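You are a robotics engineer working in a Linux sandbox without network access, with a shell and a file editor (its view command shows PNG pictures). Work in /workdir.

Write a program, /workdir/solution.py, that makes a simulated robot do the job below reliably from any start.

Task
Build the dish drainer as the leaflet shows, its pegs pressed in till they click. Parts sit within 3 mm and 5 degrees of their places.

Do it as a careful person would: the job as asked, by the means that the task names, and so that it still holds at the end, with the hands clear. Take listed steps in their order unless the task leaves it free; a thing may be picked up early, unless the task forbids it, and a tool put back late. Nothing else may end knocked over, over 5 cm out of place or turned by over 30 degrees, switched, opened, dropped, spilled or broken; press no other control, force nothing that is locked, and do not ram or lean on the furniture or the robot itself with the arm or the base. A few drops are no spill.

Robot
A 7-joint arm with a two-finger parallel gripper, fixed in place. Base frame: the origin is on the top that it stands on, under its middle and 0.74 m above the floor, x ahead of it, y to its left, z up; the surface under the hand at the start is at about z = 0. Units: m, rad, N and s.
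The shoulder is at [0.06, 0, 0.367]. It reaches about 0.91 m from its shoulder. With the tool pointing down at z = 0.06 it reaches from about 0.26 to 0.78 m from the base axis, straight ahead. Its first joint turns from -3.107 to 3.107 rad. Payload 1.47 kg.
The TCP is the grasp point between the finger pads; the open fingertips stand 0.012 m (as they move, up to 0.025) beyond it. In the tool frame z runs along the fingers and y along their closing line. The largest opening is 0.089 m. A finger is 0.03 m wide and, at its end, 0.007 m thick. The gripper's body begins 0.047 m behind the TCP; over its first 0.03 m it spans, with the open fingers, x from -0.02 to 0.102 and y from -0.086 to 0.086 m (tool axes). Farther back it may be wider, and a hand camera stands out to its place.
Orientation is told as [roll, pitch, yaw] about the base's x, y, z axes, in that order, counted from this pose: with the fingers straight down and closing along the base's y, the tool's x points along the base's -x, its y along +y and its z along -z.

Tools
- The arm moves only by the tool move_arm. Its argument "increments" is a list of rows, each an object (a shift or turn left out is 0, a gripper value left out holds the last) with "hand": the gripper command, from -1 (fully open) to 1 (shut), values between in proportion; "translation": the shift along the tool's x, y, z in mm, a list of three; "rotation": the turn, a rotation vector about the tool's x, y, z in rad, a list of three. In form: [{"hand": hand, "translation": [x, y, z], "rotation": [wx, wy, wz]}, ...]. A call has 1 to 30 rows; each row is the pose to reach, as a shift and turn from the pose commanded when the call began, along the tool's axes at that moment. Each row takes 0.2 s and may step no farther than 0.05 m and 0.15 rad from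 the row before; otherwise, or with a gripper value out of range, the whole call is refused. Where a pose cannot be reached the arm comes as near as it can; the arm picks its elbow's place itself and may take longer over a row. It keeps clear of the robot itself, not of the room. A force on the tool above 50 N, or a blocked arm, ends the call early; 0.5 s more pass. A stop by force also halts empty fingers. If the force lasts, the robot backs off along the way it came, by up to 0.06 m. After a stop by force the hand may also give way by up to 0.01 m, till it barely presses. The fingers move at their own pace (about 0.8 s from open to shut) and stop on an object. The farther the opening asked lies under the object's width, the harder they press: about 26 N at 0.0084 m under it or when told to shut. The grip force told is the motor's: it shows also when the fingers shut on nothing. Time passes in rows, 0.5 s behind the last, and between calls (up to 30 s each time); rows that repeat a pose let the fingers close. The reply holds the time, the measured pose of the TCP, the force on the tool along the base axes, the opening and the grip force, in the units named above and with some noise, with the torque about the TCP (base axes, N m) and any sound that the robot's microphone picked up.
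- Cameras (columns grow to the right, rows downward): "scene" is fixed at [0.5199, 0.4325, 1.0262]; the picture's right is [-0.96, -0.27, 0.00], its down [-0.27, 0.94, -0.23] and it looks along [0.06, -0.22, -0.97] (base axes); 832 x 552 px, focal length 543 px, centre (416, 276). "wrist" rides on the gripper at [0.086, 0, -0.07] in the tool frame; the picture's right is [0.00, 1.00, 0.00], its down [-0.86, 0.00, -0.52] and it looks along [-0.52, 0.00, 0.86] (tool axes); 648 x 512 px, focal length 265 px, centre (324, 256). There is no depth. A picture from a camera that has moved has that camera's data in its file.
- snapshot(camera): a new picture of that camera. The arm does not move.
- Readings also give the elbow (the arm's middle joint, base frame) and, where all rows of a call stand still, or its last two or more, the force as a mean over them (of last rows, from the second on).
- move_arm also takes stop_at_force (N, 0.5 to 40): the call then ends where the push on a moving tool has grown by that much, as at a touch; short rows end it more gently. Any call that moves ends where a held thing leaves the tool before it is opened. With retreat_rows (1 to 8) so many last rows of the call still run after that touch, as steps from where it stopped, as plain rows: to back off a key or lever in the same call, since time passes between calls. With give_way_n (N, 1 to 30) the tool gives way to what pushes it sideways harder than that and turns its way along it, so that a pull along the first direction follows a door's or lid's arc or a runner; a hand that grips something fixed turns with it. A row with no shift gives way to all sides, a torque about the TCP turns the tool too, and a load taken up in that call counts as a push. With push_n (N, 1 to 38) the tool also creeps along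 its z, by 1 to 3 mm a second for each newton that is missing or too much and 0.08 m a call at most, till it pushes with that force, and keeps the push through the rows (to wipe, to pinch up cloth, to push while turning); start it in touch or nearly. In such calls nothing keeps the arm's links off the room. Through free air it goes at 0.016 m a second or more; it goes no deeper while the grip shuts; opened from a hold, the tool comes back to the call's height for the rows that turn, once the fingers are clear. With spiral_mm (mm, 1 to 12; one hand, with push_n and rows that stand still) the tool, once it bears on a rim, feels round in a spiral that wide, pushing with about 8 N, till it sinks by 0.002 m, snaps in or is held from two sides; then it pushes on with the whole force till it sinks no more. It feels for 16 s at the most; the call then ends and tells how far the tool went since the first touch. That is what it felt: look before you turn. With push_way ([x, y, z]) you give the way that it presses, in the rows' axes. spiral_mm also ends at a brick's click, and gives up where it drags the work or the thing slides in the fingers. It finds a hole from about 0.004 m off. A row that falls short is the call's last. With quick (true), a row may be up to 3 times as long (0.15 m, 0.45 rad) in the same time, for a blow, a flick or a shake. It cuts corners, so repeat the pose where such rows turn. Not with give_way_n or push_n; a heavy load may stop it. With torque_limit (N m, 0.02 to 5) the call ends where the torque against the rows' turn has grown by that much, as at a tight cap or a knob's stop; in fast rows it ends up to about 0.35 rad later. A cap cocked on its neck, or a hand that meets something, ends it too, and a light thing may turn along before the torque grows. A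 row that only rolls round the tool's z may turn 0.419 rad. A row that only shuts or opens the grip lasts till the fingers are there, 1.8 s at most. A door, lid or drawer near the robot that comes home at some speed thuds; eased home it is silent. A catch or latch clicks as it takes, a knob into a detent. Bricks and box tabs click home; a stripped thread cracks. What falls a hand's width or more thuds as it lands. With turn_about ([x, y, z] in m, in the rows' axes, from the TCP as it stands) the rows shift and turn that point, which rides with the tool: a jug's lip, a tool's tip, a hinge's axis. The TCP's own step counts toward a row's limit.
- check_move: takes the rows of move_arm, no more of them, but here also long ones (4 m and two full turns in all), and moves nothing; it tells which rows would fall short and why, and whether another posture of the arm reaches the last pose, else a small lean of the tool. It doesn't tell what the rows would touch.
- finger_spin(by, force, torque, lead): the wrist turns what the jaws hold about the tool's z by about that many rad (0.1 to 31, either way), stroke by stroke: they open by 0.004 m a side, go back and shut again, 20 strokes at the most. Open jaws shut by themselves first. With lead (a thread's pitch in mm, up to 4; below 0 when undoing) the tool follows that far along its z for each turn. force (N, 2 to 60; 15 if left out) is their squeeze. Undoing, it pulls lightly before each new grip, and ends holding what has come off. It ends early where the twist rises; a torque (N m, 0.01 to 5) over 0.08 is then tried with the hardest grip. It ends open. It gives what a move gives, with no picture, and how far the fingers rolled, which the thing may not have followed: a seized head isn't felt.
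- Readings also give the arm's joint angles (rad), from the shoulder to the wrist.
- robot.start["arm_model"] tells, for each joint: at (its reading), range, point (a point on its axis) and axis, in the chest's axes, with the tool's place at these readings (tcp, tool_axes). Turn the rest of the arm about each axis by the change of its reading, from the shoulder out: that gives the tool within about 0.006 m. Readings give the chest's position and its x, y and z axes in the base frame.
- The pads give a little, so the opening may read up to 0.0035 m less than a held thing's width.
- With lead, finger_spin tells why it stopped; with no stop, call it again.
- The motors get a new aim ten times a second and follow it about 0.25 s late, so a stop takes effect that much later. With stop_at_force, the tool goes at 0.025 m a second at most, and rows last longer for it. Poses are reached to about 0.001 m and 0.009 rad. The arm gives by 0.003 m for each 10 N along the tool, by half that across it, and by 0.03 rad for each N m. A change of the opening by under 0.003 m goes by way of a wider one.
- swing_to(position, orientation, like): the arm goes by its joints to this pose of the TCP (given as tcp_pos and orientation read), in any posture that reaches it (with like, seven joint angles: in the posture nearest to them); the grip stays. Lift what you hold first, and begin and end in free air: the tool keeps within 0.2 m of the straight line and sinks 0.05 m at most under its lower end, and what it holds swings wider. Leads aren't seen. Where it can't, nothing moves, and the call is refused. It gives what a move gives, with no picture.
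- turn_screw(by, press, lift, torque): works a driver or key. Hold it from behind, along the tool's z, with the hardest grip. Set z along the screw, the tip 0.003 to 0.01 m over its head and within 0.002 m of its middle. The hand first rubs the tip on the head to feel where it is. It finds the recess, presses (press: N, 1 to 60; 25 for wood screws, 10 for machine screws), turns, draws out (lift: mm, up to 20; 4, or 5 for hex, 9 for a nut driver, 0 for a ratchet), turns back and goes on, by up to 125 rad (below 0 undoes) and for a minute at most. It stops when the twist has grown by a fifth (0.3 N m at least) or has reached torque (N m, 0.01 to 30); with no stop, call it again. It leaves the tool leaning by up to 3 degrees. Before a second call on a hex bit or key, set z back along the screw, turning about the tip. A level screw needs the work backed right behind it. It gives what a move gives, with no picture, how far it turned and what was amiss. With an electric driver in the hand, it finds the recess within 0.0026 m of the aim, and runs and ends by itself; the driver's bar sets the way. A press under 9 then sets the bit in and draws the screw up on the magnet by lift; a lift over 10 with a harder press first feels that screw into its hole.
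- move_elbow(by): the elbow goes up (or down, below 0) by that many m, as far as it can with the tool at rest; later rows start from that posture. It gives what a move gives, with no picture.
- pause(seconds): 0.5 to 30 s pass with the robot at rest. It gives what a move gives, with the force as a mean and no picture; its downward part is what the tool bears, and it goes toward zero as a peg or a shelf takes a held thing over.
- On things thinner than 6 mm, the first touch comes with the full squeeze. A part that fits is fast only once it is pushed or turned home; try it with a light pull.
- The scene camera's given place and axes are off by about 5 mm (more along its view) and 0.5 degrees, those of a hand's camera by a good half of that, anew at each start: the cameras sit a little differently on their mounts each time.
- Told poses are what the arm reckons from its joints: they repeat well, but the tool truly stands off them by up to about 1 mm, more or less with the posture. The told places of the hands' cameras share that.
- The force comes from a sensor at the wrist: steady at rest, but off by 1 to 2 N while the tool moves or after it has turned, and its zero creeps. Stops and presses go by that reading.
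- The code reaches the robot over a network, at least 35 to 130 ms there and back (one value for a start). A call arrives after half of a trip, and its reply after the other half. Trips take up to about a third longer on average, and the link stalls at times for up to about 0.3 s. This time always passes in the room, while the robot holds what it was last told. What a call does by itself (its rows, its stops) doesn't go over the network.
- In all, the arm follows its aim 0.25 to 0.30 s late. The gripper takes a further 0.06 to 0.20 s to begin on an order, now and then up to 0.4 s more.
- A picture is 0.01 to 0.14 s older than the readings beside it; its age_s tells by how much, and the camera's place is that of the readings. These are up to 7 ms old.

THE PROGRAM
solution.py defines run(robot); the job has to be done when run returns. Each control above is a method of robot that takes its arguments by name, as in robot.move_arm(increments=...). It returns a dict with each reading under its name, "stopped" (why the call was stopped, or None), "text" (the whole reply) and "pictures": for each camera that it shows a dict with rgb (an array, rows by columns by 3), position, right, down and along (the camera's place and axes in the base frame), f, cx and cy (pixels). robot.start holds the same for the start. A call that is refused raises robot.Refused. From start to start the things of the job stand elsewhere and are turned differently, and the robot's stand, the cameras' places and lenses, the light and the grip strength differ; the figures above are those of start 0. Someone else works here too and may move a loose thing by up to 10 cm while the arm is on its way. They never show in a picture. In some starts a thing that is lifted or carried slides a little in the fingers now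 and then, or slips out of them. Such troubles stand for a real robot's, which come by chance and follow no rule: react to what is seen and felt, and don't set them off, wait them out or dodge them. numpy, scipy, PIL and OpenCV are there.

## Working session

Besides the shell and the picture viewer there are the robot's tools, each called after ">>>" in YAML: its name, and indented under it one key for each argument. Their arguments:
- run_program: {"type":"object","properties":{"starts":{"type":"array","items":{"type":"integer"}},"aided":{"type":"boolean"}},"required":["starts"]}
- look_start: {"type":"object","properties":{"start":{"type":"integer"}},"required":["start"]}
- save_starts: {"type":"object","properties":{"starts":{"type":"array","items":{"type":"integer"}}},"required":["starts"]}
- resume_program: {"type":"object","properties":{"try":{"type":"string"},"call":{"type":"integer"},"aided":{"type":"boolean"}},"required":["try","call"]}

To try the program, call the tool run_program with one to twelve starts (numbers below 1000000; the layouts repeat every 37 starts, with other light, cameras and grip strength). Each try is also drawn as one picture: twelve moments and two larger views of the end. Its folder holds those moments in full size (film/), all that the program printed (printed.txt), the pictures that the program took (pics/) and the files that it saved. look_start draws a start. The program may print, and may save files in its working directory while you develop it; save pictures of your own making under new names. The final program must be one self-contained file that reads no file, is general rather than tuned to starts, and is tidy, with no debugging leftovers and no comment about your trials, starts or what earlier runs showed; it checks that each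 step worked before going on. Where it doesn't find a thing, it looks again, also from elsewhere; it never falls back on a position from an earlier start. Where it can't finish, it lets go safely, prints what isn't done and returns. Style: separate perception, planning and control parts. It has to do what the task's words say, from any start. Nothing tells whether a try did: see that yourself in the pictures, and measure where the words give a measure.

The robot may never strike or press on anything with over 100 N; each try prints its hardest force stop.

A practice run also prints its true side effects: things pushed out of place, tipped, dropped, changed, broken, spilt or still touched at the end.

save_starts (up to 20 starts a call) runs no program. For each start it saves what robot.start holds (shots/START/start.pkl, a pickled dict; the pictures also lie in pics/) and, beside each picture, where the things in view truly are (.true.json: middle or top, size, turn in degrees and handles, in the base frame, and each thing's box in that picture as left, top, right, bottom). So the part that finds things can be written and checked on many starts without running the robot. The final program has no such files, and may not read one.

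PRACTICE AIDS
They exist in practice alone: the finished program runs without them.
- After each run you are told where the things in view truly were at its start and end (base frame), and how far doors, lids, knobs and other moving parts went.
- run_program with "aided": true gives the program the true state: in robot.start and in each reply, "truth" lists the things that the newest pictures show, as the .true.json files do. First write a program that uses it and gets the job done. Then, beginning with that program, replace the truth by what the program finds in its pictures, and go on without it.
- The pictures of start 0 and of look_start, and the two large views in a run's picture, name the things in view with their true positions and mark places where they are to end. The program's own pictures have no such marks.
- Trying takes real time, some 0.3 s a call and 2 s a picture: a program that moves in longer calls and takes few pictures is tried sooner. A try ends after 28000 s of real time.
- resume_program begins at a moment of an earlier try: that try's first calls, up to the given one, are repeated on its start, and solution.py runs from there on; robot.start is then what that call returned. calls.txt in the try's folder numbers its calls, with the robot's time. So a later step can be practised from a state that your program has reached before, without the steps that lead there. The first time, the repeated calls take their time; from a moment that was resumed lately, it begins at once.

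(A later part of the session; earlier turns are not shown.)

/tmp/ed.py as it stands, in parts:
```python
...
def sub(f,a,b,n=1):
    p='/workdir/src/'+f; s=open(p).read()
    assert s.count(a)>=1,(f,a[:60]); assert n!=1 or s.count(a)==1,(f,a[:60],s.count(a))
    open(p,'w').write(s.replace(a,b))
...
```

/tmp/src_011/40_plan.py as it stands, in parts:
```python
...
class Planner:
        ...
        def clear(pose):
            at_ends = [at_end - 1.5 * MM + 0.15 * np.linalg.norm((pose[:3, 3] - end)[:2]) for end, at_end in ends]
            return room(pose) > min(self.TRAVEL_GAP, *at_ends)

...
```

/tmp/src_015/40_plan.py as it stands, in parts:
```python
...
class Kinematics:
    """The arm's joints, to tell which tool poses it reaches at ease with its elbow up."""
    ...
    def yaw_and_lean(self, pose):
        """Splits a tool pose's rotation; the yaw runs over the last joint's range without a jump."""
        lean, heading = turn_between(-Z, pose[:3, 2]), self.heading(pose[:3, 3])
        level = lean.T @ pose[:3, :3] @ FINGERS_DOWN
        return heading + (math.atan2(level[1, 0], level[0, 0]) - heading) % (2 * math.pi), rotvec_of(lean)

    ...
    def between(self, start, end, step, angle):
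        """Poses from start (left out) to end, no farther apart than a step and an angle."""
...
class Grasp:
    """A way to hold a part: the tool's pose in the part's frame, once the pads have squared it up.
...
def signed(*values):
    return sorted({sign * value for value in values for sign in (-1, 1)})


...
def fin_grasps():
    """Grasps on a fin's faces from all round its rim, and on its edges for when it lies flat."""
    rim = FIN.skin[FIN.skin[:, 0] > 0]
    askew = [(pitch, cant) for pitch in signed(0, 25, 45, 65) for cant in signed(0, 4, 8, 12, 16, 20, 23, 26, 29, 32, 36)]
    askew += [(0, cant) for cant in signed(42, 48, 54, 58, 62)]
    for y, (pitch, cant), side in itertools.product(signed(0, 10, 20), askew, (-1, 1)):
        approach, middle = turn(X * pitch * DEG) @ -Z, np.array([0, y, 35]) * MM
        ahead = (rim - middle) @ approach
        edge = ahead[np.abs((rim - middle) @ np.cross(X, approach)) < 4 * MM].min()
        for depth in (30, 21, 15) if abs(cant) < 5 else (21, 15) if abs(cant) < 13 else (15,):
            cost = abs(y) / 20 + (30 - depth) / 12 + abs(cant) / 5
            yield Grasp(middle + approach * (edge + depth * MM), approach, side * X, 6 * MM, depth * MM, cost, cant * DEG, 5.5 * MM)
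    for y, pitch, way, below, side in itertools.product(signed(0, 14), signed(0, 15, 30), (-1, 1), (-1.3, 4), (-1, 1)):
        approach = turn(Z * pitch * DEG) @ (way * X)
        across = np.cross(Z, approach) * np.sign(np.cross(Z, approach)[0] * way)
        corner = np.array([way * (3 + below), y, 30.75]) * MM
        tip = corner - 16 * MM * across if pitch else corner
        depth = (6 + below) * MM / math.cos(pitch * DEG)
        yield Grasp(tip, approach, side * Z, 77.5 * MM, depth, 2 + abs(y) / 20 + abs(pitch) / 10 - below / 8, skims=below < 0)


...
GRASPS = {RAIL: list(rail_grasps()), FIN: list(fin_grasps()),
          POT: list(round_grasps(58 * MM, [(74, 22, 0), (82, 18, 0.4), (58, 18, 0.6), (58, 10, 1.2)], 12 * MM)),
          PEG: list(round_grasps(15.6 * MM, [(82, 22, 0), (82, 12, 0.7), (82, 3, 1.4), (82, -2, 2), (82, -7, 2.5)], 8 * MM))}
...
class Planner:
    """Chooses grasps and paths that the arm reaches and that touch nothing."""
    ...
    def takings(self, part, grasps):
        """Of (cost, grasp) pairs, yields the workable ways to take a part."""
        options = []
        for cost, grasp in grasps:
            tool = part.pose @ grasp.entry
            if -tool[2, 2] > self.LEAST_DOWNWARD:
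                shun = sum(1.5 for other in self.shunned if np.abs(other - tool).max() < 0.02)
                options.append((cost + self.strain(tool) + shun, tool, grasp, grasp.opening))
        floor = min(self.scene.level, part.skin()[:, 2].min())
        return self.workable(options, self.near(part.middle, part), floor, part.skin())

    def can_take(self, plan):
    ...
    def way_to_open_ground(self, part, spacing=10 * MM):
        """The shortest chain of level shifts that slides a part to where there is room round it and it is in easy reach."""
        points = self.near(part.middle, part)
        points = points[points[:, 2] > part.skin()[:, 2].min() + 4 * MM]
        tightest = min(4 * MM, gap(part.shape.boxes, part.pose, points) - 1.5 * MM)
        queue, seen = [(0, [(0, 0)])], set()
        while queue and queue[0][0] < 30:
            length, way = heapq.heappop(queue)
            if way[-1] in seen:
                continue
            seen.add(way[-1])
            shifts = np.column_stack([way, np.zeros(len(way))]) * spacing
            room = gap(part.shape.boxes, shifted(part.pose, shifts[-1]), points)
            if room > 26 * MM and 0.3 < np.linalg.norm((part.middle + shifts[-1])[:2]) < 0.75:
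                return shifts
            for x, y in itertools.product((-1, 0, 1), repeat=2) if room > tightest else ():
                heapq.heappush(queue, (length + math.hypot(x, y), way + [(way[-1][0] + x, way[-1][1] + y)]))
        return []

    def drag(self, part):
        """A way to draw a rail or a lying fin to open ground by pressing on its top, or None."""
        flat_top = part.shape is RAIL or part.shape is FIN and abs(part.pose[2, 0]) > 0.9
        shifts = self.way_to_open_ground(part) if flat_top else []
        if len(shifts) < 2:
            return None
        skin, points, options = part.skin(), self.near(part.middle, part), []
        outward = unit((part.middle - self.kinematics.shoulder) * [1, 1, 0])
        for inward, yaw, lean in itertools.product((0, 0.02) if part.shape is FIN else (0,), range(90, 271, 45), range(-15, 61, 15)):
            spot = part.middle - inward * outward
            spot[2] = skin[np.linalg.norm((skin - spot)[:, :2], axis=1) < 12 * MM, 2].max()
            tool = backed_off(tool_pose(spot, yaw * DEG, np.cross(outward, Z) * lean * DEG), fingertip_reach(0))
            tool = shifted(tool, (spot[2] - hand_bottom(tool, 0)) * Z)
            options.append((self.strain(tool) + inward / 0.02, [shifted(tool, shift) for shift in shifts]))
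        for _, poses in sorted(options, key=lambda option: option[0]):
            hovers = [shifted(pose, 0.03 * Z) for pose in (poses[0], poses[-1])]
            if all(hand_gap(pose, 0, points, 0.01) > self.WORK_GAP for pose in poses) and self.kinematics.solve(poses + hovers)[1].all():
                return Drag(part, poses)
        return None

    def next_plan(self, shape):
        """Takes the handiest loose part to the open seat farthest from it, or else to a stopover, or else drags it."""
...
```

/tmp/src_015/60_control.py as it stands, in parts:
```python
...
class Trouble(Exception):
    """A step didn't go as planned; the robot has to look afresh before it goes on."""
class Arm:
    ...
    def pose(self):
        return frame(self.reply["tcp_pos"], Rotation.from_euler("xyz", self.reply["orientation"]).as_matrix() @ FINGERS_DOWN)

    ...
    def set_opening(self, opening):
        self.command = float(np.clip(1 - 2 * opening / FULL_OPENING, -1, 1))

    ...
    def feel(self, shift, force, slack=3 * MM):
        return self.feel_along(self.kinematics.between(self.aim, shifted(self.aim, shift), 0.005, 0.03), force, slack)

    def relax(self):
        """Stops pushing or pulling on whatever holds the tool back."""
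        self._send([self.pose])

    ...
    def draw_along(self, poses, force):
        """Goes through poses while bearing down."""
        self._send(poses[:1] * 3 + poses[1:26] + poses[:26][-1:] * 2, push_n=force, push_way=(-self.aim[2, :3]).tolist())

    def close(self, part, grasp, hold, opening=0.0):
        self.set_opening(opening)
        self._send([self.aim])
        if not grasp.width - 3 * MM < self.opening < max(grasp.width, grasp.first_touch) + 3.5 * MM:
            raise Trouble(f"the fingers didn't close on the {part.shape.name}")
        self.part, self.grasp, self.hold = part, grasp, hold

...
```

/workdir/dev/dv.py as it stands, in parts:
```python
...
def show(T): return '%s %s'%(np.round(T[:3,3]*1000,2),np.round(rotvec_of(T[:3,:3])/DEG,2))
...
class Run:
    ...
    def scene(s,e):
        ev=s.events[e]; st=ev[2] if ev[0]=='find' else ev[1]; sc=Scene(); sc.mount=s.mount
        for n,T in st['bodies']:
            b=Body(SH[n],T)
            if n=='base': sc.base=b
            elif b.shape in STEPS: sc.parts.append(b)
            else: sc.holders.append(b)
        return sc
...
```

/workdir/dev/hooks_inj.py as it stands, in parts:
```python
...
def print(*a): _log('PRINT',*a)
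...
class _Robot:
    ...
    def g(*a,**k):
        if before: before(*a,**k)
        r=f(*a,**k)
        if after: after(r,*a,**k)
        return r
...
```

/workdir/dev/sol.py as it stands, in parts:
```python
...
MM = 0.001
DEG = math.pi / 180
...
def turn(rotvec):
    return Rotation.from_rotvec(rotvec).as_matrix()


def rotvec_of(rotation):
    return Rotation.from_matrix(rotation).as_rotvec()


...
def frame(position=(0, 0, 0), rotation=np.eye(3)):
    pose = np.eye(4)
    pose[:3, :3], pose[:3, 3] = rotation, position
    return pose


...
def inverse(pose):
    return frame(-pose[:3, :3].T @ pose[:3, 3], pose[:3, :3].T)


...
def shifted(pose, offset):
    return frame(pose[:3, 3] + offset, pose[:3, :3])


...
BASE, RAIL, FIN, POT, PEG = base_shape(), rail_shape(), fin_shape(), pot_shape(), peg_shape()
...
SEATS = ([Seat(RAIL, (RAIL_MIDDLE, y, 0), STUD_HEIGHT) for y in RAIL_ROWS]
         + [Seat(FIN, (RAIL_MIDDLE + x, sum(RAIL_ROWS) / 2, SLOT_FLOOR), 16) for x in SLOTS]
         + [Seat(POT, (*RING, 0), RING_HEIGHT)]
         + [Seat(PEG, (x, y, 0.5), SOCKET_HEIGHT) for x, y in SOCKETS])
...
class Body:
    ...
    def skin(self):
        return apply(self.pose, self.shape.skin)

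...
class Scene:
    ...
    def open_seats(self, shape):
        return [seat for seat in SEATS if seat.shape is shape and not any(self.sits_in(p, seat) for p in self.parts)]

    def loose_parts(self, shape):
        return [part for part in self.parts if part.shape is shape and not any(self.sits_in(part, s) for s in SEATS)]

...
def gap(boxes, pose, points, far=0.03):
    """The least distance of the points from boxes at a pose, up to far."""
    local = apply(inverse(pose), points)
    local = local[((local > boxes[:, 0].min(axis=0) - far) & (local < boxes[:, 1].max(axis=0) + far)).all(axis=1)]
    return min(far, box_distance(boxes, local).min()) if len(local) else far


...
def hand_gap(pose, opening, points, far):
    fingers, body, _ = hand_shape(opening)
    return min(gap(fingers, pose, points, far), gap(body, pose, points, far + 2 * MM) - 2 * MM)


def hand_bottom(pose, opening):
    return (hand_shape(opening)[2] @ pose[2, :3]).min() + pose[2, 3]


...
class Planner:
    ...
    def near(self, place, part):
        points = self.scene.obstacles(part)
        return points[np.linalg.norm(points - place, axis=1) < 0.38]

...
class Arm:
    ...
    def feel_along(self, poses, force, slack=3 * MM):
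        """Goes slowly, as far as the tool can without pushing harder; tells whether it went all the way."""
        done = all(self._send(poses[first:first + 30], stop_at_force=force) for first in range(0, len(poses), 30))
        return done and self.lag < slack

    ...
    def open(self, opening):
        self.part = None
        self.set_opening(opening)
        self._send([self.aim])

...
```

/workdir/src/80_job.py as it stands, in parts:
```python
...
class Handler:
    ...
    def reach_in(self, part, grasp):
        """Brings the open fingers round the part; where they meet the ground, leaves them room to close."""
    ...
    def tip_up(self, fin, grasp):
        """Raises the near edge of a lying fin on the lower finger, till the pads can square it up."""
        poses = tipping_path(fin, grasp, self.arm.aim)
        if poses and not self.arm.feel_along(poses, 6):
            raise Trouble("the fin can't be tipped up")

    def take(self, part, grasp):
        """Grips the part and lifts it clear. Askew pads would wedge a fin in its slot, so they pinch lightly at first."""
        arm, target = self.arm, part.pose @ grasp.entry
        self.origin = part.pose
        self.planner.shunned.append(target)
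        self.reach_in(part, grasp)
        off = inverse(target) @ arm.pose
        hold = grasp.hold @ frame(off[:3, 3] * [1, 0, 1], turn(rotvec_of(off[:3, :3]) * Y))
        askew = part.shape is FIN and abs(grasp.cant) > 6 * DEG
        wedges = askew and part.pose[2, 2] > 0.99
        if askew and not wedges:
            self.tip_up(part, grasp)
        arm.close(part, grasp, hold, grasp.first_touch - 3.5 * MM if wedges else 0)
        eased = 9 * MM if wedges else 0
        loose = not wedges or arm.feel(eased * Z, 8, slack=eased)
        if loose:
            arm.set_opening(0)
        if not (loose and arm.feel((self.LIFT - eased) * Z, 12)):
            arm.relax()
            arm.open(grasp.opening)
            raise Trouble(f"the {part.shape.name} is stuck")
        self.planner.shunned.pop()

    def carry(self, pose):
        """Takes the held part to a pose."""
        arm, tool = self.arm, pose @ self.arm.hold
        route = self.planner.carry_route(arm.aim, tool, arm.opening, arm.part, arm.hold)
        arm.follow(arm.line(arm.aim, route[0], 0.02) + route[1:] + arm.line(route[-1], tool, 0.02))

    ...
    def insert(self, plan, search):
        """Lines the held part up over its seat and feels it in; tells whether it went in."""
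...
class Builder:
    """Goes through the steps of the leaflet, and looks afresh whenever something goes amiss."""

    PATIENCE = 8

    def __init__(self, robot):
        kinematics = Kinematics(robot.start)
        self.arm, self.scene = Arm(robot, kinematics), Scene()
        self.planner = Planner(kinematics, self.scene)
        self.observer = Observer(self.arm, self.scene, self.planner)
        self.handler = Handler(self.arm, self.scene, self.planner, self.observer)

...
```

```bash
cd /workdir/runs; python3 - <<'E'
import glob,re,numpy as np
rows=[]
for d in sorted(glob.glob('01[2-5]_*')):
    cur=None
    for l in open(d+'/log.txt'):
        m=re.search(r'PLAN e\d+ (\w+) \[([\d.]+).*depth (\d+) cant (-?\d+)',l)
        if m: cur=m.groups(); first=True
        m=re.search(r'HELD e\d+ (\w+) ([\d.]+) d (\[.*?\]) err (\[.*?\])',l)
        if m and cur and first:
            first=False; dd=np.array(eval(m.group(3))); rows.append((d,cur[0],float(cur[1]),int(cur[2]),int(cur[3]),dd[2]))
for n in ('rail','fin','pot','peg'):
    r=[x for x in rows if x[1]==n]; print(n,len(r),'slides>4:',[(x[0][:3]+'_'+x[0][9:],int(x[2]),x[3],x[4],float(x[5])) for x in r if x[5]<-4])
import collections
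print(collections.Counter((round(x[2]/34),x[3],abs(x[4])) for x in rows if x[1]=='fin').most_common(14))
E
```

```text
rail 48 slides>4: []
fin 119 slides>4: [('013_37', 836, 15, -16, -9.5), ('013_42', 816, 15, 42, -9.0), ('013_47', 768, 30, 0, -18.5), ('013_49', 836, 15, 16, -8.5), ('013_51', 870, 15, -26, -6.5), ('013_57', 837, 15, -16, -8.1), ('013_57', 537, 30, 0, -19.4), ('013_59', 835, 15, -16, -8.1), ('014_22', 734, 30, 0, -12.5), ('014_22', 769, 30, 0, -12.6), ('014_42', 734, 30, 0, -5.1), ('014_47', 836, 15, -16, -6.0), ('014_8', 801, 21, -8, -4.6), ('014_8', 835, 15, -16, -10.0), ('015_0', 768, 30, 0, -16.5), ('015_1', 686, 15, -23, -15.3), ('015_1', 815, 15, 42, -6.6), ('015_10', 836, 15, -16, -6.6), ('015_10', 854, 15, -20, -4.5), ('015_12', 686, 15, 26, -12.5), ('015_12', 836, 15, 16, -7.0), ('015_13', 835, 15, 16, -5.5), ('015_4', 836, 15, -16, -7.6), ('015_5', 788, 15, 58, -5.1), ('015_9', 802, 15, 54, -8.0)]
pot 21 slides>4: [('014_3', 198, 44, 0, -5.9), ('015_0', 198, 44, 0, -10.7)]
peg 101 slides>4: []
[((23, 30, 0), 22), ((22, 30, 0), 20), ((24, 21, 8), 20), ((25, 15, 16), 19), ((26, 15, 23), 11), ((26, 15, 26), 9), ((24, 15, 42), 2), ((16, 30, 0), 2), ((25, 15, 20), 2), ((20, 15, 23), 2), ((23, 30, 4), 1), ((23, 15, 54), 1), ((24, 15, 8), 1), ((24, 15, 48), 1)]
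```

```bash
cd /workdir/runs; for d in 014_* 015_*; do awk -v d=$d '/PLAN.* fin \[8[3-7]/{w=1; match($0,/fin \[[0-9]+/); x=substr($0,RSTART+5,3); match($0,/cant -?[0-9]+/); c=substr($0,RSTART+5,RLENGTH-5); s=""; next} w&&/ w 0.0(0|1)[0-9]* [1-9]/&&n<3{match($0,/F \[[^]]*\] w [0-9.]+ [0-9.]+/); s=s" | "substr($0,RSTART+2,RLENGTH-2); n++} w&&/HELD/{sub(/.*HELD e[0-9]+ fin/,""); print substr(d,1,3) substr(d,10),x,c,s,"=>",$0; w=0; n=0} /PRINT/{w=0;n=0}' $d/log.txt; done | sed 's/tilt.*//' | sort -k2,2n
```

```text
0148 835 -16  | [-1.2, -0.4, 0.3] w 0.0091 7.8 | [-1.6, 0.2, 0.2] w 0.0091 7.4 | [0.0, -0.1, -0.5] w 0.0061 27.6 =>  0.69 d [-0.3, -0.1, -10.0] err [-0.8, 0.1, 1.2] 
01513 835 16  | [-1.1, 0.0, 0.6] w 0.0096 8.2 | [-1.8, 0.1, -1.2] w 0.0096 8.2 | [0.1, 0.0, -0.5] w 0.006 27.3 =>  0.57 d [-0.3, 0.4, -5.5] err [0.4, 0.3, -0.0] 
0143 836 -16  | [-2.8, 0.0, 1.2] w 0.0096 16.4 | [-3.3, -0.3, -1.2] w 0.0092 15.2 | [0.2, 0.5, -0.6] w 0.006 9.4 =>  0.58 d [0.0, 0.2, -0.1] err [-0.3, -0.5, -0.3] 
01442 836 -16  | [-2.9, 0.5, 2.1] w 0.0097 17.3 | [-3.8, 0.0, -1.4] w 0.0087 15.8 | [0.2, 0.2, -0.3] w 0.0061 9.6 =>  0.66 d [-0.3, -0.2, -1.5] err [-0.4, 0.3, -1.2] 
01447 836 -16  | [-0.9, -0.2, 0.4] w 0.0095 8.5 | [-1.8, 0.4, -1.4] w 0.0092 7.6 | [0.1, -0.1, -0.2] w 0.006 27.7 =>  0.62 d [-0.4, -0.2, -6.0] err [-0.3, 1.3, 1.1] 
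01448 836 -16  | [-1.6, -0.2, 0.5] w 0.0099 9.2 | [-2.3, 0.1, -0.6] w 0.0096 8.7 | [-0.1, -0.1, -0.8] w 0.0059 21.2 =>  0.66 d [-0.0, 0.2, 0.4] err [-0.1, -0.7, -1.0] 
01451 836 -16  | [-1.8, -0.2, 0.4] w 0.0097 8.7 | [-1.7, 0.4, -1.1] w 0.0097 8.4 | [0.1, -0.1, -0.6] w 0.0059 21.7 =>  0.56 d [0.2, 0.1, -0.1] err [0.2, 0.3, -1.2] 
01510 836 -16  | [-0.8, -0.1, 0.4] w 0.0095 8.1 | [-2.1, -0.1, -1.1] w 0.0092 7.3 | [0.0, 0.0, -0.5] w 0.0059 27.1 =>  0.64 d [-0.7, -0.3, -6.6] err [0.4, -0.4, 0.7] 
01512 836 16  | [-1.6, 0.1, 0.6] w 0.0096 8.5 | [-1.7, 0.4, -0.8] w 0.0092 8.0 | [0.2, -0.1, -0.4] w 0.0059 27.0 =>  0.62 d [-0.2, 0.2, -7.0] err [0.2, -0.4, -0.1] 
0154 836 -16  | [-1.5, 0.1, 0.5] w 0.0095 8.3 | [-1.9, 0.0, -0.3] w 0.0095 7.6 | [0.1, 0.1, -0.5] w 0.0061 27.0 =>  0.62 d [-0.8, 0.1, -7.6] err [-0.1, -0.0, -1.0] 
01422 837 -20  | [-2.9, -0.1, 1.0] w 0.0109 12.4 | [-2.4, 0.9, -0.7] w 0.0104 11.7 | [-0.2, -0.2, -0.9] w 0.0059 17.2 =>  0.59 d [0.3, 0.0, 0.4] err [0.2, -0.7, 0.6] 
0146 837 -16  | [-2.1, -0.5, 0.5] w 0.0099 8.7 | [-1.8, -0.3, -1.1] w 0.0095 8.0 | [-0.2, 0.1, -0.1] w 0.0061 19.1 =>  0.63 d [0.2, 0.2, 0.9] err [-0.2, -0.8, -0.4] 
0155 837 -16  | [-3.1, -0.2, 1.1] w 0.0095 12.5 | [-3.3, -0.2, -0.3] w 0.0095 11.7 | [-0.3, 0.6, -0.3] w 0.0061 6.1 =>  0.60 d [0.3, -0.0, -0.6] err [-0.0, -0.2, -0.4] 
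01510 854 -20  | [-0.1, 0.4, -0.5] w 0.0059 26.9 | [0.3, 0.1, -0.3] w 0.0059 27.2 =>  0.65 d [-0.4, 0.1, -4.5] err [-0.0, -1.8, -1.3] 
0148 869 -26  | [-2.0, 0.2, 0.4] w 0.0125 10.3 | [-2.6, 0.7, 0.2] w 0.0125 9.8 | [-0.3, 0.0, -1.0] w 0.0061 12.9 =>  0.54 d [-0.4, -0.1, -0.1] err [-0.2, -0.1, 0.6] 
0150 869 -26  | [-1.7, -0.2, 0.8] w 0.0125 9.0 | [-2.5, -0.1, 0.0] w 0.012 9.2 | [0.0, 0.0, -0.8] w 0.0061 12.4 =>  0.62 d [-0.1, -0.1, -1.6] err [-0.2, 0.1, -0.1] 
0143 870 -23  | [-2.2, 0.1, 0.8] w 0.0116 14.8 | [-2.9, -0.1, -1.4] w 0.0116 14.2 | [-0.2, -0.1, 0.0] w 0.006 13.2 =>  0.61 d [0.3, -0.0, -1.6] err [-0.3, -0.7, -0.5] 
01442 870 -23  | [-1.9, -0.1, 0.7] w 0.0116 10.4 | [-2.8, -0.2, -0.9] w 0.0112 11.0 | [0.1, -0.1, -0.4] w 0.0061 27.7 =>  0.57 d [-0.2, -0.4, -1.5] err [-0.9, 0.2, -0.2] 
01447 870 -23  | [-2.7, 0.1, 0.1] w 0.0116 12.6 | [-2.8, 0.2, -1.7] w 0.0112 12.3 | [0.1, 0.0, -0.1] w 0.006 14.5 =>  0.57 d [-0.0, -0.2, -0.1] err [-0.1, 0.8, 1.8] 
01448 870 -23  | [-2.4, -1.2, 0.5] w 0.0116 12.0 | [-3.0, 0.2, -1.5] w 0.0112 11.0 | [0.0, 0.4, -0.3] w 0.0059 12.7 =>  0.67 d [0.1, 0.0, -0.6] err [-0.0, -0.6, -0.1] 
01451 870 -26  | [-1.4, 1.5, 2.1] w 0.0123 10.9 | [-2.8, -0.1, -1.2] w 0.0117 10.1 | [0.1, -0.2, -0.8] w 0.0059 16.0 =>  0.52 d [0.3, 0.1, -1.6] err [-0.9, 0.3, 0.9] 
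01512 870 23  | [-1.4, 0.8, 0.8] w 0.0116 7.7 | [-1.6, -0.2, -0.8] w 0.0112 7.8 | [0.1, 0.0, 0.3] w 0.0059 12.9 =>  0.59 d [-0.1, -0.5, -0.5] err [0.4, 0.3, 0.0] 
0154 870 -23  | [-2.2, -0.3, 2.3] w 0.0118 12.1 | [-2.6, 0.2, -0.3] w 0.011 11.1 | [0.4, 0.0, -0.5] w 0.0061 14.8 =>  0.54 d [-0.6, 0.0, -1.6] err [-1.0, -0.1, -0.6] 
01422 871 -26  | [-2.5, 0.0, 1.0] w 0.0123 13.7 | [-3.7, -0.1, -0.9] w 0.012 12.1 | [0.2, 0.0, -0.7] w 0.0059 26.0 =>  0.53 d [0.1, -0.2, -2.1] err [0.3, 0.3, 2.2] 
0146 871 -26  | [-2.3, -0.7, 0.4] w 0.0129 11.3 | [-2.9, -0.3, -1.0] w 0.0129 10.6 | [0.5, 0.2, -0.5] w 0.0061 24.8 =>  0.57 d [0.2, 0.1, 1.4] err [-0.2, -0.2, 0.7] 
0151 872 -26  | [-2.7, 0.0, 1.1] w 0.0131 14.5 | [-3.6, -0.5, -1.0] w 0.012 11.7 | [0.0, -0.1, -0.3] w 0.006 13.8 =>  0.59 d [-0.2, -0.0, -1.6] err [-0.3, -0.2, 0.5] 
```

```bash
cd /workdir/runs; for d in 014_start8 014_start47 015_start4 014_start3 014_start48; do awk '/PLAN.* fin \[83/{w=1} w&&/sf|stop_at/{v=1} v{print} v&&/HELD/{exit}' $d/log.txt | sed 's/cpu *[0-9]* *\(\. \)\?//; s/stop_at_force/sf/; s/move_/m/' | cut -c1-190; echo; done
```

```text
186.6 c121 m 5 {'sf': 8} [0.8304, 0.0948, 0.0948] F [0.0, -0.3, 0.2] w 0.022 0.0 q3 0.014 lag [-0.0, -0.3, -0.6]
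187.9 c122 m 1  [0.83, 0.0947, 0.0952] F [-1.2, -0.4, 0.3] w 0.0091 7.8 q3 0.014 lag [-0.4, -0.4, -0.2]
188.9 c123 m 2 {'sf': 8} [0.8302, 0.0953, 0.1043] F [-1.6, 0.2, 0.2] w 0.0091 7.4 q3 0.016 lag [-0.2, 0.2, -0.1]
190.9 c124 m 4 {'sf': 12} [0.8305, 0.0951, 0.1231] F [0.0, -0.1, -0.5] w 0.0061 27.6 q3 0.016 lag [0.1, 0.0, -0.3]
194.1 c125 m 12  [0.6026, 0.0489, 0.1466] F [0.2, 0.0, -1.1] w 0.0061 27.2 q3 0.033 lag [-0.4, -0.1, -0.1]
194.1 c126 HELD e33 fin 0.69 d [-0.3, -0.1, -10.0] err [-0.8, 0.1, 1.2] tilt 0.2/1

183.7 c121 m 5 {'sf': 8} [0.8303, 0.0456, 0.0948] F [0.4, 0.0, 0.0] w 0.0219 0.1 q3 0.042 lag [-0.3, -0.1, 0.2]
184.9 c122 m 1  [0.8298, 0.0457, 0.0947] F [-0.9, -0.2, 0.4] w 0.0095 8.5 q3 0.04 lag [-0.8, 0.0, 0.1]
186.0 c123 m 2 {'sf': 8} [0.83, 0.0453, 0.1032] F [-1.8, 0.4, -1.4] w 0.0092 7.6 q3 0.042 lag [-0.6, -0.4, -0.4]
188.0 c124 m 4 {'sf': 12} [0.8307, 0.0455, 0.123] F [0.1, -0.1, -0.2] w 0.006 27.7 q3 0.044 lag [0.1, -0.2, 0.4]
191.2 c125 m 12  [0.6031, 0.0, 0.1465] F [-0.6, 0.2, 0.1] w 0.006 27.2 q3 0.038 lag [-0.9, 0.3, -0.0]
191.2 c126 HELD e33 fin 0.62 d [-0.4, -0.2, -6.0] err [-0.3, 1.3, 1.1] tilt 0.6/1

209.8 c133 m 5 {'sf': 8} [0.831, 0.0447, 0.0946] F [-0.1, 0.1, -0.3] w 0.022 0.2 q3 0.033 lag [0.1, 0.1, -0.2]
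211.0 c134 m 1  [0.8302, 0.0447, 0.0948] F [-1.5, 0.1, 0.5] w 0.0095 8.3 q3 0.033 lag [-0.7, 0.1, -0.0]
212.0 c135 m 2 {'sf': 8} [0.8304, 0.0443, 0.1036] F [-1.9, 0.0, -0.3] w 0.0095 7.6 q3 0.035 lag [-0.5, -0.3, -0.2]
214.0 c136 m 4 {'sf': 12} [0.8308, 0.0446, 0.1228] F [0.1, 0.1, -0.5] w 0.0061 27.0 q3 0.037 lag [-0.1, -0.0, -0.0]
217.5 c137 m 14  [0.5698, -0.0014, 0.1466] F [-0.1, 0.2, -0.2] w 0.0061 26.9 q3 0.047 lag [0.2, -0.1, 0.3]
217.5 c138 HELD e31 fin 0.62 d [-0.8, 0.1, -7.6] err [-0.1, -0.0, -1.0] tilt 0.8/1

183.3 c122 m 5 {'sf': 8} [0.8319, 0.0444, 0.0948] F [-0.1, 0.0, 0.1] w 0.022 0.1 q3 0.037 lag [0.2, -0.4, 0.4]
184.5 c123 m 1  [0.8302, 0.0442, 0.0946] F [-2.8, 0.0, 1.2] w 0.0096 16.4 q3 0.038 lag [-1.5, -0.6, 0.2]
185.6 c124 m 2 {'sf': 8} [0.8296, 0.0447, 0.1004] F [-3.3, -0.3, -1.2] w 0.0092 15.2 q3 0.038 lag [-2.1, -0.1, -3.0]
187.1 c125 m 4 {'sf': 12} [0.8316, 0.0441, 0.1224] F [0.2, 0.5, -0.6] w 0.006 9.4 q3 0.042 lag [-0.1, -0.7, 0.0]
190.2 c126 m 12  [0.6047, -0.0013, 0.1468] F [-0.6, -0.1, -0.4] w 0.006 8.7 q3 0.042 lag [0.5, 0.0, -0.0]
190.2 c127 HELD e33 fin 0.58 d [0.0, 0.2, -0.1] err [-0.3, -0.5, -0.3] tilt 0.3/0

180.8 c122 m 5 {'sf': 8} [0.8313, 0.0446, 0.0938] F [0.0, 0.0, 0.1] w 0.0221 0.1 q3 0.038 lag [0.1, -0.4, 0.4]
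182.0 c123 m 1  [0.8306, 0.0448, 0.0935] F [-1.6, -0.2, 0.5] w 0.0099 9.2 q3 0.04 lag [-0.6, -0.2, 0.1]
183.0 c124 m 2 {'sf': 8} [0.8303, 0.0451, 0.1021] F [-2.3, 0.1, -0.6] w 0.0096 8.7 q3 0.04 lag [-0.9, 0.1, -0.3]
184.4 c125 m 4 {'sf': 12} [0.8313, 0.0454, 0.1211] F [-0.1, -0.1, -0.8] w 0.0059 21.2 q3 0.038 lag [0.1, 0.4, -0.3]
187.5 c126 m 12  [0.604, -0.0019, 0.147] F [0.0, -0.3, -0.2] w 0.0059 21.2 q3 0.045 lag [0.1, -0.8, 0.1]
187.5 c127 HELD e33 fin 0.66 d [-0.0, 0.2, 0.4] err [-0.1, -0.7, -1.0] tilt 0.4/1
```

```bash
cd /workdir; sed -n 119,126p runs/014_start8/calls.txt | cut -c1-200; cat > solution.py <<'E'
import numpy as np
from scipy.spatial.transform import Rotation
def run(robot):
    R=Rotation.from_euler('xyz',robot.start['orientation']).as_matrix()@np.diag([-1.,1,-1])
    def go(op,dz=0,n=1,**k):
        h=float(np.clip(1-2*op/88.8,-1,1))
        r=robot.move_arm(increments=[{'hand':h,'translation':(R.T@[0,0,dz*(i+1)/n]).tolist()} for i in range(n)],**k)
        print('op',op,'dz',dz,'t',r['t'],r['tcp_pos'],r['ft_force'],r['width'],r['gripper_force'],r['stopped'])
    def see():
        r=robot.snapshot(camera='scene'); print('   ',[(t['centre'],t['tilt']) for t in r['truth'] if t['name']=='plate fin' and 0.81<t['centre'][0]<0.86])
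    see(); go(6.4); go(6.4,9,2,stop_at_force=8); see(); go(0); see(); go(0,4); go(0,4); go(0,4); see(); go(0,7,2); see()
    go(3.5); see(); go(0); see()
E
```

```text
119 183.7 s snapshot
120 185.0 s move_arm
121 186.6 s move_arm
122 187.9 s move_arm
123 188.9 s move_arm
124 190.9 s move_arm
125 194.1 s move_arm
126 194.2 s snapshot
```

>>> resume_program:
  try: "014_start8"
  call: 121
  aided: true

```text
start 8: the program ran to its end; ended at 202 s after 16 calls; force stops 0; side effects: rack fin1 is still touched; picture: runs/016_start8/film.png
truly, at the start (base frame, m): slotted rail middle [0.33, 0.08, 0.022], turned -90.0 degrees; slotted rail middle [0.272, 0.08, 0.022], turned -90.0 degrees; plate fin middle [0.87, 0.095, 0.048], turned -180.0 degrees; plate fin middle [0.836, 0.095, 0.048], turned -180.0 degrees; plate fin middle [0.802, 0.095, 0.048], turned -180.0 degrees; plate fin middle [0.768, 0.095, 0.048], turned -180.0 degrees; plate fin middle [0.734, 0.095, 0.048], turned -180.0 degrees; cutlery pot middle [0.198, 0.055, 0.056], turned -180.0 degrees; cup peg middle [0.43, 0.232, 0.054], turned -180.0 degrees; cup peg middle [0.372, 0.232, 0.054], turned -180.0 degrees; cup peg middle [0.314, 0.232, 0.054], turned -180.0 degrees; cup peg middle [0.256, 0.232, 0.054], turned -180.0 degrees; cup peg middle [0.198, 0.232, 0.054], turned -180.0 degrees; grey work board middle [0.53, 0.115, 0.016], turned -180.0 degrees; drainer base middle [0.53, 0.08, 0.024], turned -180.0 degrees
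truly, at the end (base frame, m): slotted rail middle [0.57, 0.008, 0.037], turned -180.0 degrees; slotted rail middle [0.57, 0.089, 0.037], turned 0.0 degrees; plate fin middle [0.87, 0.095, 0.048], turned -180.0 degrees; plate fin middle [0.846, 0.095, 0.074], turned 180.0 degrees; plate fin middle [0.57, 0.049, 0.066], turned -180.0 degrees; plate fin middle [0.536, 0.049, 0.066], turned -180.0 degrees; plate fin middle [0.502, 0.049, 0.066], turned -180.0 degrees; cutlery pot middle [0.198, 0.055, 0.056], turned -180.0 degrees; cup peg middle [0.43, 0.232, 0.054], turned -180.0 degrees; cup peg middle [0.372, 0.232, 0.054], turned -180.0 degrees; cup peg middle [0.314, 0.232, 0.054], turned -180.0 degrees; cup peg middle [0.256, 0.232, 0.054], turned -180.0 degrees; cup peg middle [0.198, 0.232, 0.054], turned -180.0 degrees; grey work board middle [0.53, 0.115, 0.016], turned -180.0 degrees; drainer base middle [0.53, 0.08, 0.024], turned -180.0 degrees; dish drainer leaflet middle [0.628, -0.221, 0.133], turned 169.0 degrees
    [([0.836, 0.095, 0.048], 0)]
op 6.4 dz 0 t 187.8 [0.83, 0.0949, 0.0953] [-1.0, -0.5, 0.4] 0.0091 8.2 None
op 6.4 dz 9 t 188.8 [0.8299, 0.0957, 0.1042] [-1.6, 0.2, 0.1] 0.0091 7.3 None
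    [([0.836, 0.096, 0.057], 2)]
op 0 dz 0 t 194.6 [0.8299, 0.0956, 0.1041] [-1.7, 0.1, -0.3] 0.0091 7.3 None
    [([0.836, 0.096, 0.056], 2)]
op 0 dz 4 t 195.6 [0.8302, 0.0958, 0.1083] [-1.2, 0.5, -0.8] 0.0091 7.7 None
op 0 dz 4 t 196.8 [0.8311, 0.0953, 0.1136] [-0.2, 0.3, -0.3] 0.0061 27.0 stopped in row 1: the held thing left the tool; the commanded pose is now the measured one
op 0 dz 4 t 197.7 [0.831, 0.0956, 0.1173] [-0.2, 0.4, -0.6] 0.0061 27.5 None
    [([0.846, 0.096, 0.067], 17)]
op 0 dz 7 t 198.8 [0.8312, 0.0949, 0.1247] [0.1, 0.4, -0.7] 0.0061 26.9 None
    [([0.846, 0.095, 0.075], 17)]
op 3.5 dz 0 t 200.3 [0.8312, 0.0948, 0.1247] [0.0, 0.3, -0.8] 0.0061 7.7 None
    [([0.846, 0.095, 0.074], 17)]
op 0 dz 0 t 201.5 [0.8311, 0.0948, 0.1245] [0.2, 0.4, -0.7] 0.0061 27.5 None
    [([0.846, 0.095, 0.074], 17)]
```

```bash
cd /workdir; python3 - <<'E'
s=open('solution.py').read()
i=s.index('    see(); go(6.4)')
s=s[:i]+'''    go(6.4); go(3.2); go(0); go(22)
    print(); go(6.4); go(0); go(0,0,5); go(22)
    print(); go(5.4); go(0); go(22)
    print(); go(7.4); go(4.0); go(22)
    print(); go(4.0); go(0); go(22); see()
'''
open('solution.py','w').write(s)
E
```

```text
(no output)
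```

>>> resume_program:
  try: "014_start8"
  call: 121
  aided: true

```text
start 8: the program ran to its end; ended at 212 s after 18 calls; force stops 0; side effects: none; picture: runs/017_start8/film.png
truly, at the start (base frame, m): slotted rail middle [0.33, 0.08, 0.022], turned -90.0 degrees; slotted rail middle [0.272, 0.08, 0.022], turned -90.0 degrees; plate fin middle [0.87, 0.095, 0.048], turned -180.0 degrees; plate fin middle [0.836, 0.095, 0.048], turned -180.0 degrees; plate fin middle [0.802, 0.095, 0.048], turned -180.0 degrees; plate fin middle [0.768, 0.095, 0.048], turned -180.0 degrees; plate fin middle [0.734, 0.095, 0.048], turned -180.0 degrees; cutlery pot middle [0.198, 0.055, 0.056], turned -180.0 degrees; cup peg middle [0.43, 0.232, 0.054], turned -180.0 degrees; cup peg middle [0.372, 0.232, 0.054], turned -180.0 degrees; cup peg middle [0.314, 0.232, 0.054], turned -180.0 degrees; cup peg middle [0.256, 0.232, 0.054], turned -180.0 degrees; cup peg middle [0.198, 0.232, 0.054], turned -180.0 degrees; grey work board middle [0.53, 0.115, 0.016], turned -180.0 degrees; drainer base middle [0.53, 0.08, 0.024], turned -180.0 degrees
truly, at the end (base frame, m): slotted rail middle [0.57, 0.008, 0.037], turned -180.0 degrees; slotted rail middle [0.57, 0.089, 0.037], turned 0.0 degrees; plate fin middle [0.87, 0.095, 0.048], turned -180.0 degrees; plate fin middle [0.836, 0.095, 0.048], turned -180.0 degrees; plate fin middle [0.57, 0.049, 0.066], turned -180.0 degrees; plate fin middle [0.536, 0.049, 0.066], turned -180.0 degrees; plate fin middle [0.502, 0.049, 0.066], turned -180.0 degrees; cutlery pot middle [0.198, 0.055, 0.056], turned -180.0 degrees; cup peg middle [0.43, 0.232, 0.054], turned -180.0 degrees; cup peg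 middle [0.372, 0.232, 0.054], turned -180.0 degrees; cup peg middle [0.314, 0.232, 0.054], turned -180.0 degrees; cup peg middle [0.256, 0.232, 0.054], turned -180.0 degrees; cup peg middle [0.198, 0.232, 0.054], turned -180.0 degrees; grey work board middle [0.53, 0.115, 0.016], turned -180.0 degrees; drainer base middle [0.53, 0.08, 0.024], turned -180.0 degrees; dish drainer leaflet middle [0.628, -0.221, 0.133], turned 169.0 degrees
op 6.4 dz 0 t 187.9 [0.83, 0.0948, 0.0952] [-1.2, -0.4, 0.3] 0.0091 8.2 None
op 3.2 dz 0 t 189.5 [0.8296, 0.0951, 0.0954] [-2.6, -1.0, 0.8] 0.0091 15.2 None
op 0 dz 0 t 190.5 [0.8286, 0.0949, 0.0955] [-4.3, -1.1, 1.5] 0.0087 27.9 None
op 22 dz 0 t 192.0 [0.829, 0.0946, 0.0956] [-0.2, -0.3, 0.0] 0.022 0.0 None

op 6.4 dz 0 t 193.3 [0.8283, 0.0946, 0.0956] [-0.8, -0.2, 0.4] 0.0087 5.4 None
op 0 dz 0 t 198.9 [0.8282, 0.0946, 0.0956] [-1.1, -0.2, 0.2] 0.0087 5.5 None
op 0 dz 0 t 200.6 [0.8282, 0.0946, 0.0956] [-1.1, -0.1, 0.2] 0.0087 5.9 None
op 22 dz 0 t 201.6 [0.8283, 0.0947, 0.0957] [0.2, 0.0, -0.1] 0.022 0.0 None

op 5.4 dz 0 t 202.8 [0.8271, 0.0947, 0.0958] [-3.1, -0.8, 1.2] 0.0084 18.9 None
op 0 dz 0 t 203.7 [0.827, 0.0947, 0.0958] [-2.7, -0.8, 1.1] 0.0084 19.2 None
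op 22 dz 0 t 204.9 [0.8288, 0.0953, 0.0952] [0.1, -0.1, -0.3] 0.0224 0.2 None

op 7.4 dz 0 t 206.0 [0.8286, 0.0953, 0.0952] [-0.7, 0.0, -0.1] 0.0087 4.9 None
op 4.0 dz 0 t 207.1 [0.8272, 0.0953, 0.0957] [-2.5, 0.1, 0.8] 0.0084 18.4 None
op 22 dz 0 t 208.3 [0.8285, 0.0945, 0.0956] [0.0, 0.0, -0.1] 0.0224 0.1 None

op 4.0 dz 0 t 210.1 [0.8271, 0.0946, 0.0955] [-3.3, -0.3, 0.8] 0.0084 21.3 None
op 0 dz 0 t 210.9 [0.8271, 0.0946, 0.0955] [-3.3, -0.3, 0.8] 0.0084 21.3 None
op 22 dz 0 t 212.0 [0.8291, 0.0947, 0.0953] [0.1, 0.1, -0.1] 0.0224 0.0 None
    [([0.836, 0.095, 0.048], 0)]
```

```bash
cat > /tmp/e2.py <<'E'
import sys; sys.path.insert(0,'/tmp')
from ed import *
between('40_plan.py','    askew = [(pitch, cant) for pitch','    for y, pitch, way, below, side in','''    cants = signed(0, 4, 8, 12, 16, 20, 23, 26, 29, 32, 36)
    ways = [*itertools.product(signed(0, 10, 20), signed(25, 45, 65), cants),
            *itertools.product(signed(0, 10, 20, 30), [0], cants + signed(42, 48, 54, 58, 62))]
    for (y, pitch, cant), side in itertools.product(ways, (-1, 1)):
        approach, middle = turn(X * pitch * DEG) @ -Z, np.array([0, y, 35]) * MM
        ahead = (rim - middle) @ approach
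        edge = ahead[np.abs((rim - middle) @ np.cross(X, approach)) < 4 * MM].min()
        for depth in (30, 24, 15) if abs(cant) < 9 else (24, 15):
            cost = abs(y) / 20 + (30 - depth) / 6 + abs(cant) / 5
            yield Grasp(middle + approach * (edge + depth * MM), approach, side * X, 6 * MM, depth * MM, cost, cant * DEG, 5.5 * MM)
''')
sub('40_plan.py','''        """Of (cost, grasp) pairs, yields the workable ways to take a part."""
        options = []
        for cost, grasp in grasps:
            tool = part.pose @ grasp.entry
            if -tool[2, 2] > self.LEAST_DOWNWARD:
''','''        """Of (cost, grasp) pairs, yields the workable ways to take a part.

        Pads that are far askew may push the part away, so they aren't used at the rim of the arm's reach.
        """
        most_askew = 40 * DEG if np.linalg.norm(part.middle[:2]) > 0.85 else math.pi
        options = []
        for cost, grasp in grasps:
            tool = part.pose @ grasp.entry
            if -tool[2, 2] > self.LEAST_DOWNWARD and abs(grasp.cant) < most_askew:
''')
sub('40_plan.py','queue[0][0] < 30','queue[0][0] < 45')
sub('40_plan.py','''        """A way to draw a rail or a lying fin to open ground by pressing on its top, or None."""
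        flat_top = part.shape is RAIL or part.shape is FIN and abs(part.pose[2, 0]) > 0.9
        shifts = self.way_to_open_ground(part) if flat_top else []
''','''        """A way to draw a rail or a lying fin a stretch towards open ground by pressing on its top, or None."""
        flat_top = part.shape is RAIL or part.shape is FIN and abs(part.pose[2, 0]) > 0.75
        shifts = self.way_to_open_ground(part)[:8] if flat_top else []
''')
sub('40_plan.py','(0, 0.02) if part.shape is FIN','(0, 0.015, 0.028) if part.shape is FIN')
sub('40_plan.py','range(-15, 61, 15)):','range(-10, 61, 10)):')
sub('60_control.py','poses[:1] * 3 + poses[1:26] + poses[:26][-1:] * 2','poses[:1] * 2 + poses + poses[-1:] * 2')
between('80_job.py','    def take(self, part, grasp):','    def carry(self, pose):','''    def ease_out(self, fin, grasp, hold):
        """Askew pads would wedge a fin in its slot, so they pinch lightly and tighten as it comes free; tells whether it did."""
        arm, eased = self.arm, 9 * MM
        arm.close(fin, grasp, hold, max(grasp.first_touch - 3.2 * MM, grasp.width + 0.5 * MM))
        if not arm.feel(eased * Z, 8, slack=eased):
            return False
        arm.set_opening(grasp.width - 2.7 * MM)
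        return arm.feel((self.LIFT - eased) * Z, 12)

    def take(self, part, grasp):
        """Grips the part and lifts it clear."""
        arm, target = self.arm, part.pose @ grasp.entry
        self.origin = part.pose
        self.planner.shunned.append(target)
        self.reach_in(part, grasp)
        off = inverse(target) @ arm.pose
        hold = grasp.hold @ frame(off[:3, 3] * [1, 0, 1], turn(rotvec_of(off[:3, :3]) * Y))
        askew = part.shape is FIN and abs(grasp.cant) > 6 * DEG
        if askew and part.pose[2, 2] > 0.99:
            lifted = self.ease_out(part, grasp, hold)
        else:
            if askew:
                self.tip_up(part, grasp)
            arm.close(part, grasp, hold)
            lifted = arm.feel(self.LIFT * Z, 12)
        if not lifted:
            arm.relax()
            arm.open(grasp.opening)
            raise Trouble(f"the {part.shape.name} is stuck")
        arm.set_opening(0)
        self.planner.shunned.pop()

''')
sub('80_job.py','PATIENCE = 8','PATIENCE = 12')
E
python3 /tmp/e2.py
cat > /tmp/t4.py <<'E'
from dv import *
def lastplan(R): return max(e for e,ev in enumerate(R.events) if ev[0]=='plan')
def pr(P,shape):
    t=time.time()
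    try: r=P.next_plan(shape)
    except Trouble as x: print('  ',x); return
    if isinstance(r,Drag): print('   DRAG',show(r.poses[0]),r.poses[-1][:3,3]-r.poses[0][:3,3],len(P.way_to_open_ground(r.part)),'%.1fs'%(time.time()-t))
    else: g=r.grasp; print('   PLAN',np.round(r.part.middle,3),'hold',np.round(g.hold[:3,3]*1000),'depth',g.depth,'cant',round(g.cant/DEG),'lean',np.round(P.kinematics.yaw_and_lean(r.part.pose@g.entry)[1]/DEG),r.seat in SEATS,'%.1fs'%(time.time()-t))
    return r
if __name__=='__main__':
    print(len(GRASPS[FIN]))
    for d,es in (('015_start4',[None]),('015_start13',[None,29]),('015_start5',[None,61,17,37]),('015_start0',[41]),('015_start1',[41]),('015_start9',[35,45])):
        R=Run(d)
        for e in es:
            e=e or lastplan(R); print(d,e); pr(Planner(Kinematics(R.start),R.scene(e)),FIN)
    for d in ('014_start8','014_start6','014_start22','015_start12'):
        R=Run(d); print(d)
        for e,ev in enumerate(R.events):
            if ev[0]=='plan':
                sc=R.scene(e)
                if not sc.open_seats(RAIL) and sc.open_seats(FIN): pr(Planner(Kinematics(R.start),sc),FIN)
E
cp /tmp/t4.py /workdir/dev/pl.py; cd /workdir/dev; ./py /tmp/t4.py
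```

```text
3878
015_start4 62
   no loose fin can be taken
015_start13 72
   no loose fin can be taken
015_start13 29
   PLAN [ 0.775 -0.007  0.034] hold [ 0.  0. 70.] depth 0.024 cant -62 lean [ -0. -29.   0.] True 0.3s
015_start5 80
   no loose fin can be taken
015_start5 61
   DRAG [866.91  56.15  66.76] [-171.91    0.    -45.95] [-0.07 -0.02  0.  ] 14 1.6s
015_start5 17
   PLAN [0.646 0.019 0.053] hold [  0. -20.  70.] depth 0.024 cant 48 lean [ -2. -42.   0.] True 1.3s
015_start5 37
   PLAN [0.774 0.046 0.034] hold [ 0.  0. 70.] depth 0.024 cant 62 lean [  0. -28.   0.] True 0.3s
015_start0 41
   PLAN [0.809 0.144 0.034] hold [ 0.  0. 79.] depth 0.015 cant 48 lean [  0. -42.   0.] True 0.3s
015_start1 41
   PLAN [0.815 0.095 0.034] hold [ 0.  0. 79.] depth 0.015 cant 42 lean [ -0. -49.   0.] True 0.3s
015_start9 35
   PLAN [ 0.685 -0.002  0.031] hold [ 0.  0. 70.] depth 0.024 cant -36 lean [  1. -20.   0.] True 2.4s
015_start9 45
   PLAN [0.802 0.041 0.034] hold [ 0.  0. 70.] depth 0.024 cant 62 lean [ -2. -28.   0.] True 0.2s
014_start8
   PLAN [0.734 0.095 0.047] hold [ 0.  0. 64.] depth 0.03 cant 0 lean [ 0. -0.  0.] True 0.5s
   PLAN [0.767 0.095 0.047] hold [ 0.  0. 64.] depth 0.03 cant 0 lean [0. 0. 0.] True 0.5s
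   PLAN [0.801 0.095 0.047] hold [ 0.  0. 64.] depth 0.03 cant -8 lean [ 0. -8.  0.] True 0.6s
   PLAN [0.835 0.095 0.048] hold [ 0.  0. 70.] depth 0.024 cant -16 lean [ -0. -16.   0.] True 1.4s
   PLAN [0.869 0.095 0.047] hold [ 0.  0. 70.] depth 0.024 cant -26 lean [  0. -26.   0.] True 2.8s
014_start6
   PLAN [0.735 0.095 0.047] hold [ 0.  0. 64.] depth 0.03 cant 0 lean [ 0. -0.  0.] True 0.6s
   PLAN [0.768 0.094 0.047] hold [ 0.  0. 64.] depth 0.03 cant 0 lean [ 0. -0.  0.] True 0.6s
   PLAN [0.803 0.094 0.047] hold [ 0.  0. 64.] depth 0.03 cant -8 lean [-0. -8.  0.] True 0.7s
   PLAN [0.837 0.094 0.047] hold [ 0.  0. 70.] depth 0.024 cant -16 lean [ -0. -16.   0.] True 1.7s
   PLAN [0.871 0.095 0.046] hold [ 0.  0. 70.] depth 0.024 cant -26 lean [ -0. -26.   0.] True 2.7s
014_start22
   PLAN [0.734 0.145 0.048] hold [ 0.  0. 64.] depth 0.03 cant 0 lean [-0. -0.  0.] True 0.6s
   PLAN [0.769 0.144 0.048] hold [  0. -20.  64.] depth 0.03 cant 0 lean [-0. -0.  0.] True 0.6s
   PLAN [0.803 0.144 0.047] hold [  0. -10.  64.] depth 0.03 cant -8 lean [-0. -8.  0.] True 0.8s
   PLAN [0.802 0.144 0.047] hold [  0. -20.  64.] depth 0.03 cant -8 lean [-0. -8.  0.] True 1.0s
   PLAN [0.837 0.145 0.047] hold [ 0.  0. 70.] depth 0.024 cant -20 lean [ -0. -20.   0.] True 2.1s
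   PLAN [0.871 0.144 0.046] hold [ 0.  0. 70.] depth 0.024 cant -29 lean [ -1. -29.   0.] True 3.1s
015_start12
   PLAN [ 0.734 -0.005  0.047] hold [ 0.  0. 64.] depth 0.03 cant 0 lean [-0. -0.  0.] True 0.5s
   PLAN [0.686 0.008 0.041] hold [  0. -37.  70.] depth 0.024 cant 29 lean [ -4. -44.   0.] True 1.6s
   PLAN [ 0.768 -0.006  0.047] hold [ 0.  0. 64.] depth 0.03 cant 0 lean [ 0. -0.  0.] True 0.6s
   PLAN [ 0.768 -0.005  0.047] hold [ 0.  0. 64.] depth 0.03 cant 0 lean [ 0. -0.  0.] True 0.6s
   PLAN [ 0.802 -0.006  0.048] hold [ 0.  0. 64.] depth 0.03 cant 8 lean [-0. -8.  0.] True 0.7s
   PLAN [ 0.836 -0.006  0.048] hold [ 0.  0. 70.] depth 0.024 cant 16 lean [ -0. -16.   0.] True 1.7s
   PLAN [ 0.87  -0.006  0.048] hold [ 0.  0. 70.] depth 0.024 cant 23 lean [ -0. -23.   0.] True 2.3s
```

```bash
cat > /tmp/t5.py <<'E'
from pl import *
for d in ('015_start4','015_start13'):
    R=Run(d); sc=R.scene(lastplan(R)); P=Planner(Kinematics(R.start),sc); part=sc.loose_parts(FIN)[0]
    print(d,len(P.way_to_open_ground(part)))
    pts=P.near(part.middle,part); pts=pts[pts[:,2]>part.skin()[:,2].min()+4*MM]
    print('gap',gap(part.shape.boxes,part.pose,pts))
    for s in ([10,0],[-10,0],[0,10],[0,-10],[10,10],[0,20],[0,30],[10,20]): print(s,round(gap(part.shape.boxes,shifted(part.pose,np.array([*s,0])*MM),pts)*1000,1),end='; ')
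    print()
    if d=='015_start4':
        allp=P.near(part.middle,part); res=[]
        for g in GRASPS[FIN]:
            tool=part.pose@g.entry
            if -tool[2,2]>0.2 and g.width<0.01:
                hb=min(hand_bottom(tool,g.width),hand_bottom(tool,g.opening))
                res.append((min(hand_gap(tool,g.opening,allp,0.012),hb-sc.level),np.round(g.hold[:3,3]*1000),g.depth,round(g.cant/DEG),np.round(g.hold[:3,2],2),np.round(tool[:3,2],2)))
        res.sort(key=lambda r:-r[0])
        for r in res[:8]: print(r)
        print([(p.shape.name,np.round(p.middle,3)) for p in sc.parts if p.shape in(FIN,RAIL)])
E
cd /workdir/dev; ./py /tmp/t5.py
```

```text
015_start4 0
gap 1.7949293721899844e-05
[10, 0] -2.9; [-10, 0] -2.7; [0, 10] -2.3; [0, -10] -2.2; [10, 10] -2.9; [0, 20] -2.3; [0, 30] -2.3; [10, 20] -2.9; 
(np.float64(-0.00012596191580065835), array([ 0., 20., 79.]), 0.015, -62, array([ 0.,  0., -1.]), array([-0.01,  0.  , -1.  ]))
(np.float64(-0.00012596191580065835), array([ 0., 20., 79.]), 0.015, 62, array([ 0.,  0., -1.]), array([-0.01,  0.  , -1.  ]))
(np.float64(-0.0002436298715846677), array([ 0., 20., 79.]), 0.015, -58, array([ 0.,  0., -1.]), array([ 0.05,  0.  , -1.  ]))
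(np.float64(-0.0002436298715846677), array([ 0., 20., 79.]), 0.015, 58, array([ 0.,  0., -1.]), array([ 0.05,  0.  , -1.  ]))
(np.float64(-0.00025112006362541794), array([ 0., 20., 70.]), 0.024, -62, array([ 0.,  0., -1.]), array([-0.01,  0.  , -1.  ]))
(np.float64(-0.00025112006362541794), array([ 0., 20., 70.]), 0.024, 62, array([ 0.,  0., -1.]), array([-0.01,  0.  , -1.  ]))
(np.float64(-0.0002586102556661543), array([ 0., 20., 70.]), 0.024, -58, array([ 0.,  0., -1.]), array([ 0.05,  0.  , -1.  ]))
(np.float64(-0.0002586102556661543), array([ 0., 20., 70.]), 0.024, 58, array([ 0.,  0., -1.]), array([ 0.05,  0.  , -1.  ]))
[('fin', array([ 0.501, -0.001,  0.066])), ('fin', array([ 0.535, -0.001,  0.066])), ('fin', array([ 0.569, -0.001,  0.066])), ('fin', array([ 0.603, -0.002,  0.066])), ('rail', array([ 0.569, -0.042,  0.037])), ('rail', array([0.57 , 0.039, 0.037])), ('fin', array([0.69 , 0.047, 0.029]))]
015_start13 30
gap 0.003610505029815303
[10, 0] 12.6; [-10, 0] -1.9; [0, 10] 3.4; [0, -10] 2.5; [10, 10] 13.3; [0, 20] 3.1; [0, 30] 2.9; [10, 20] 13.1; 
```

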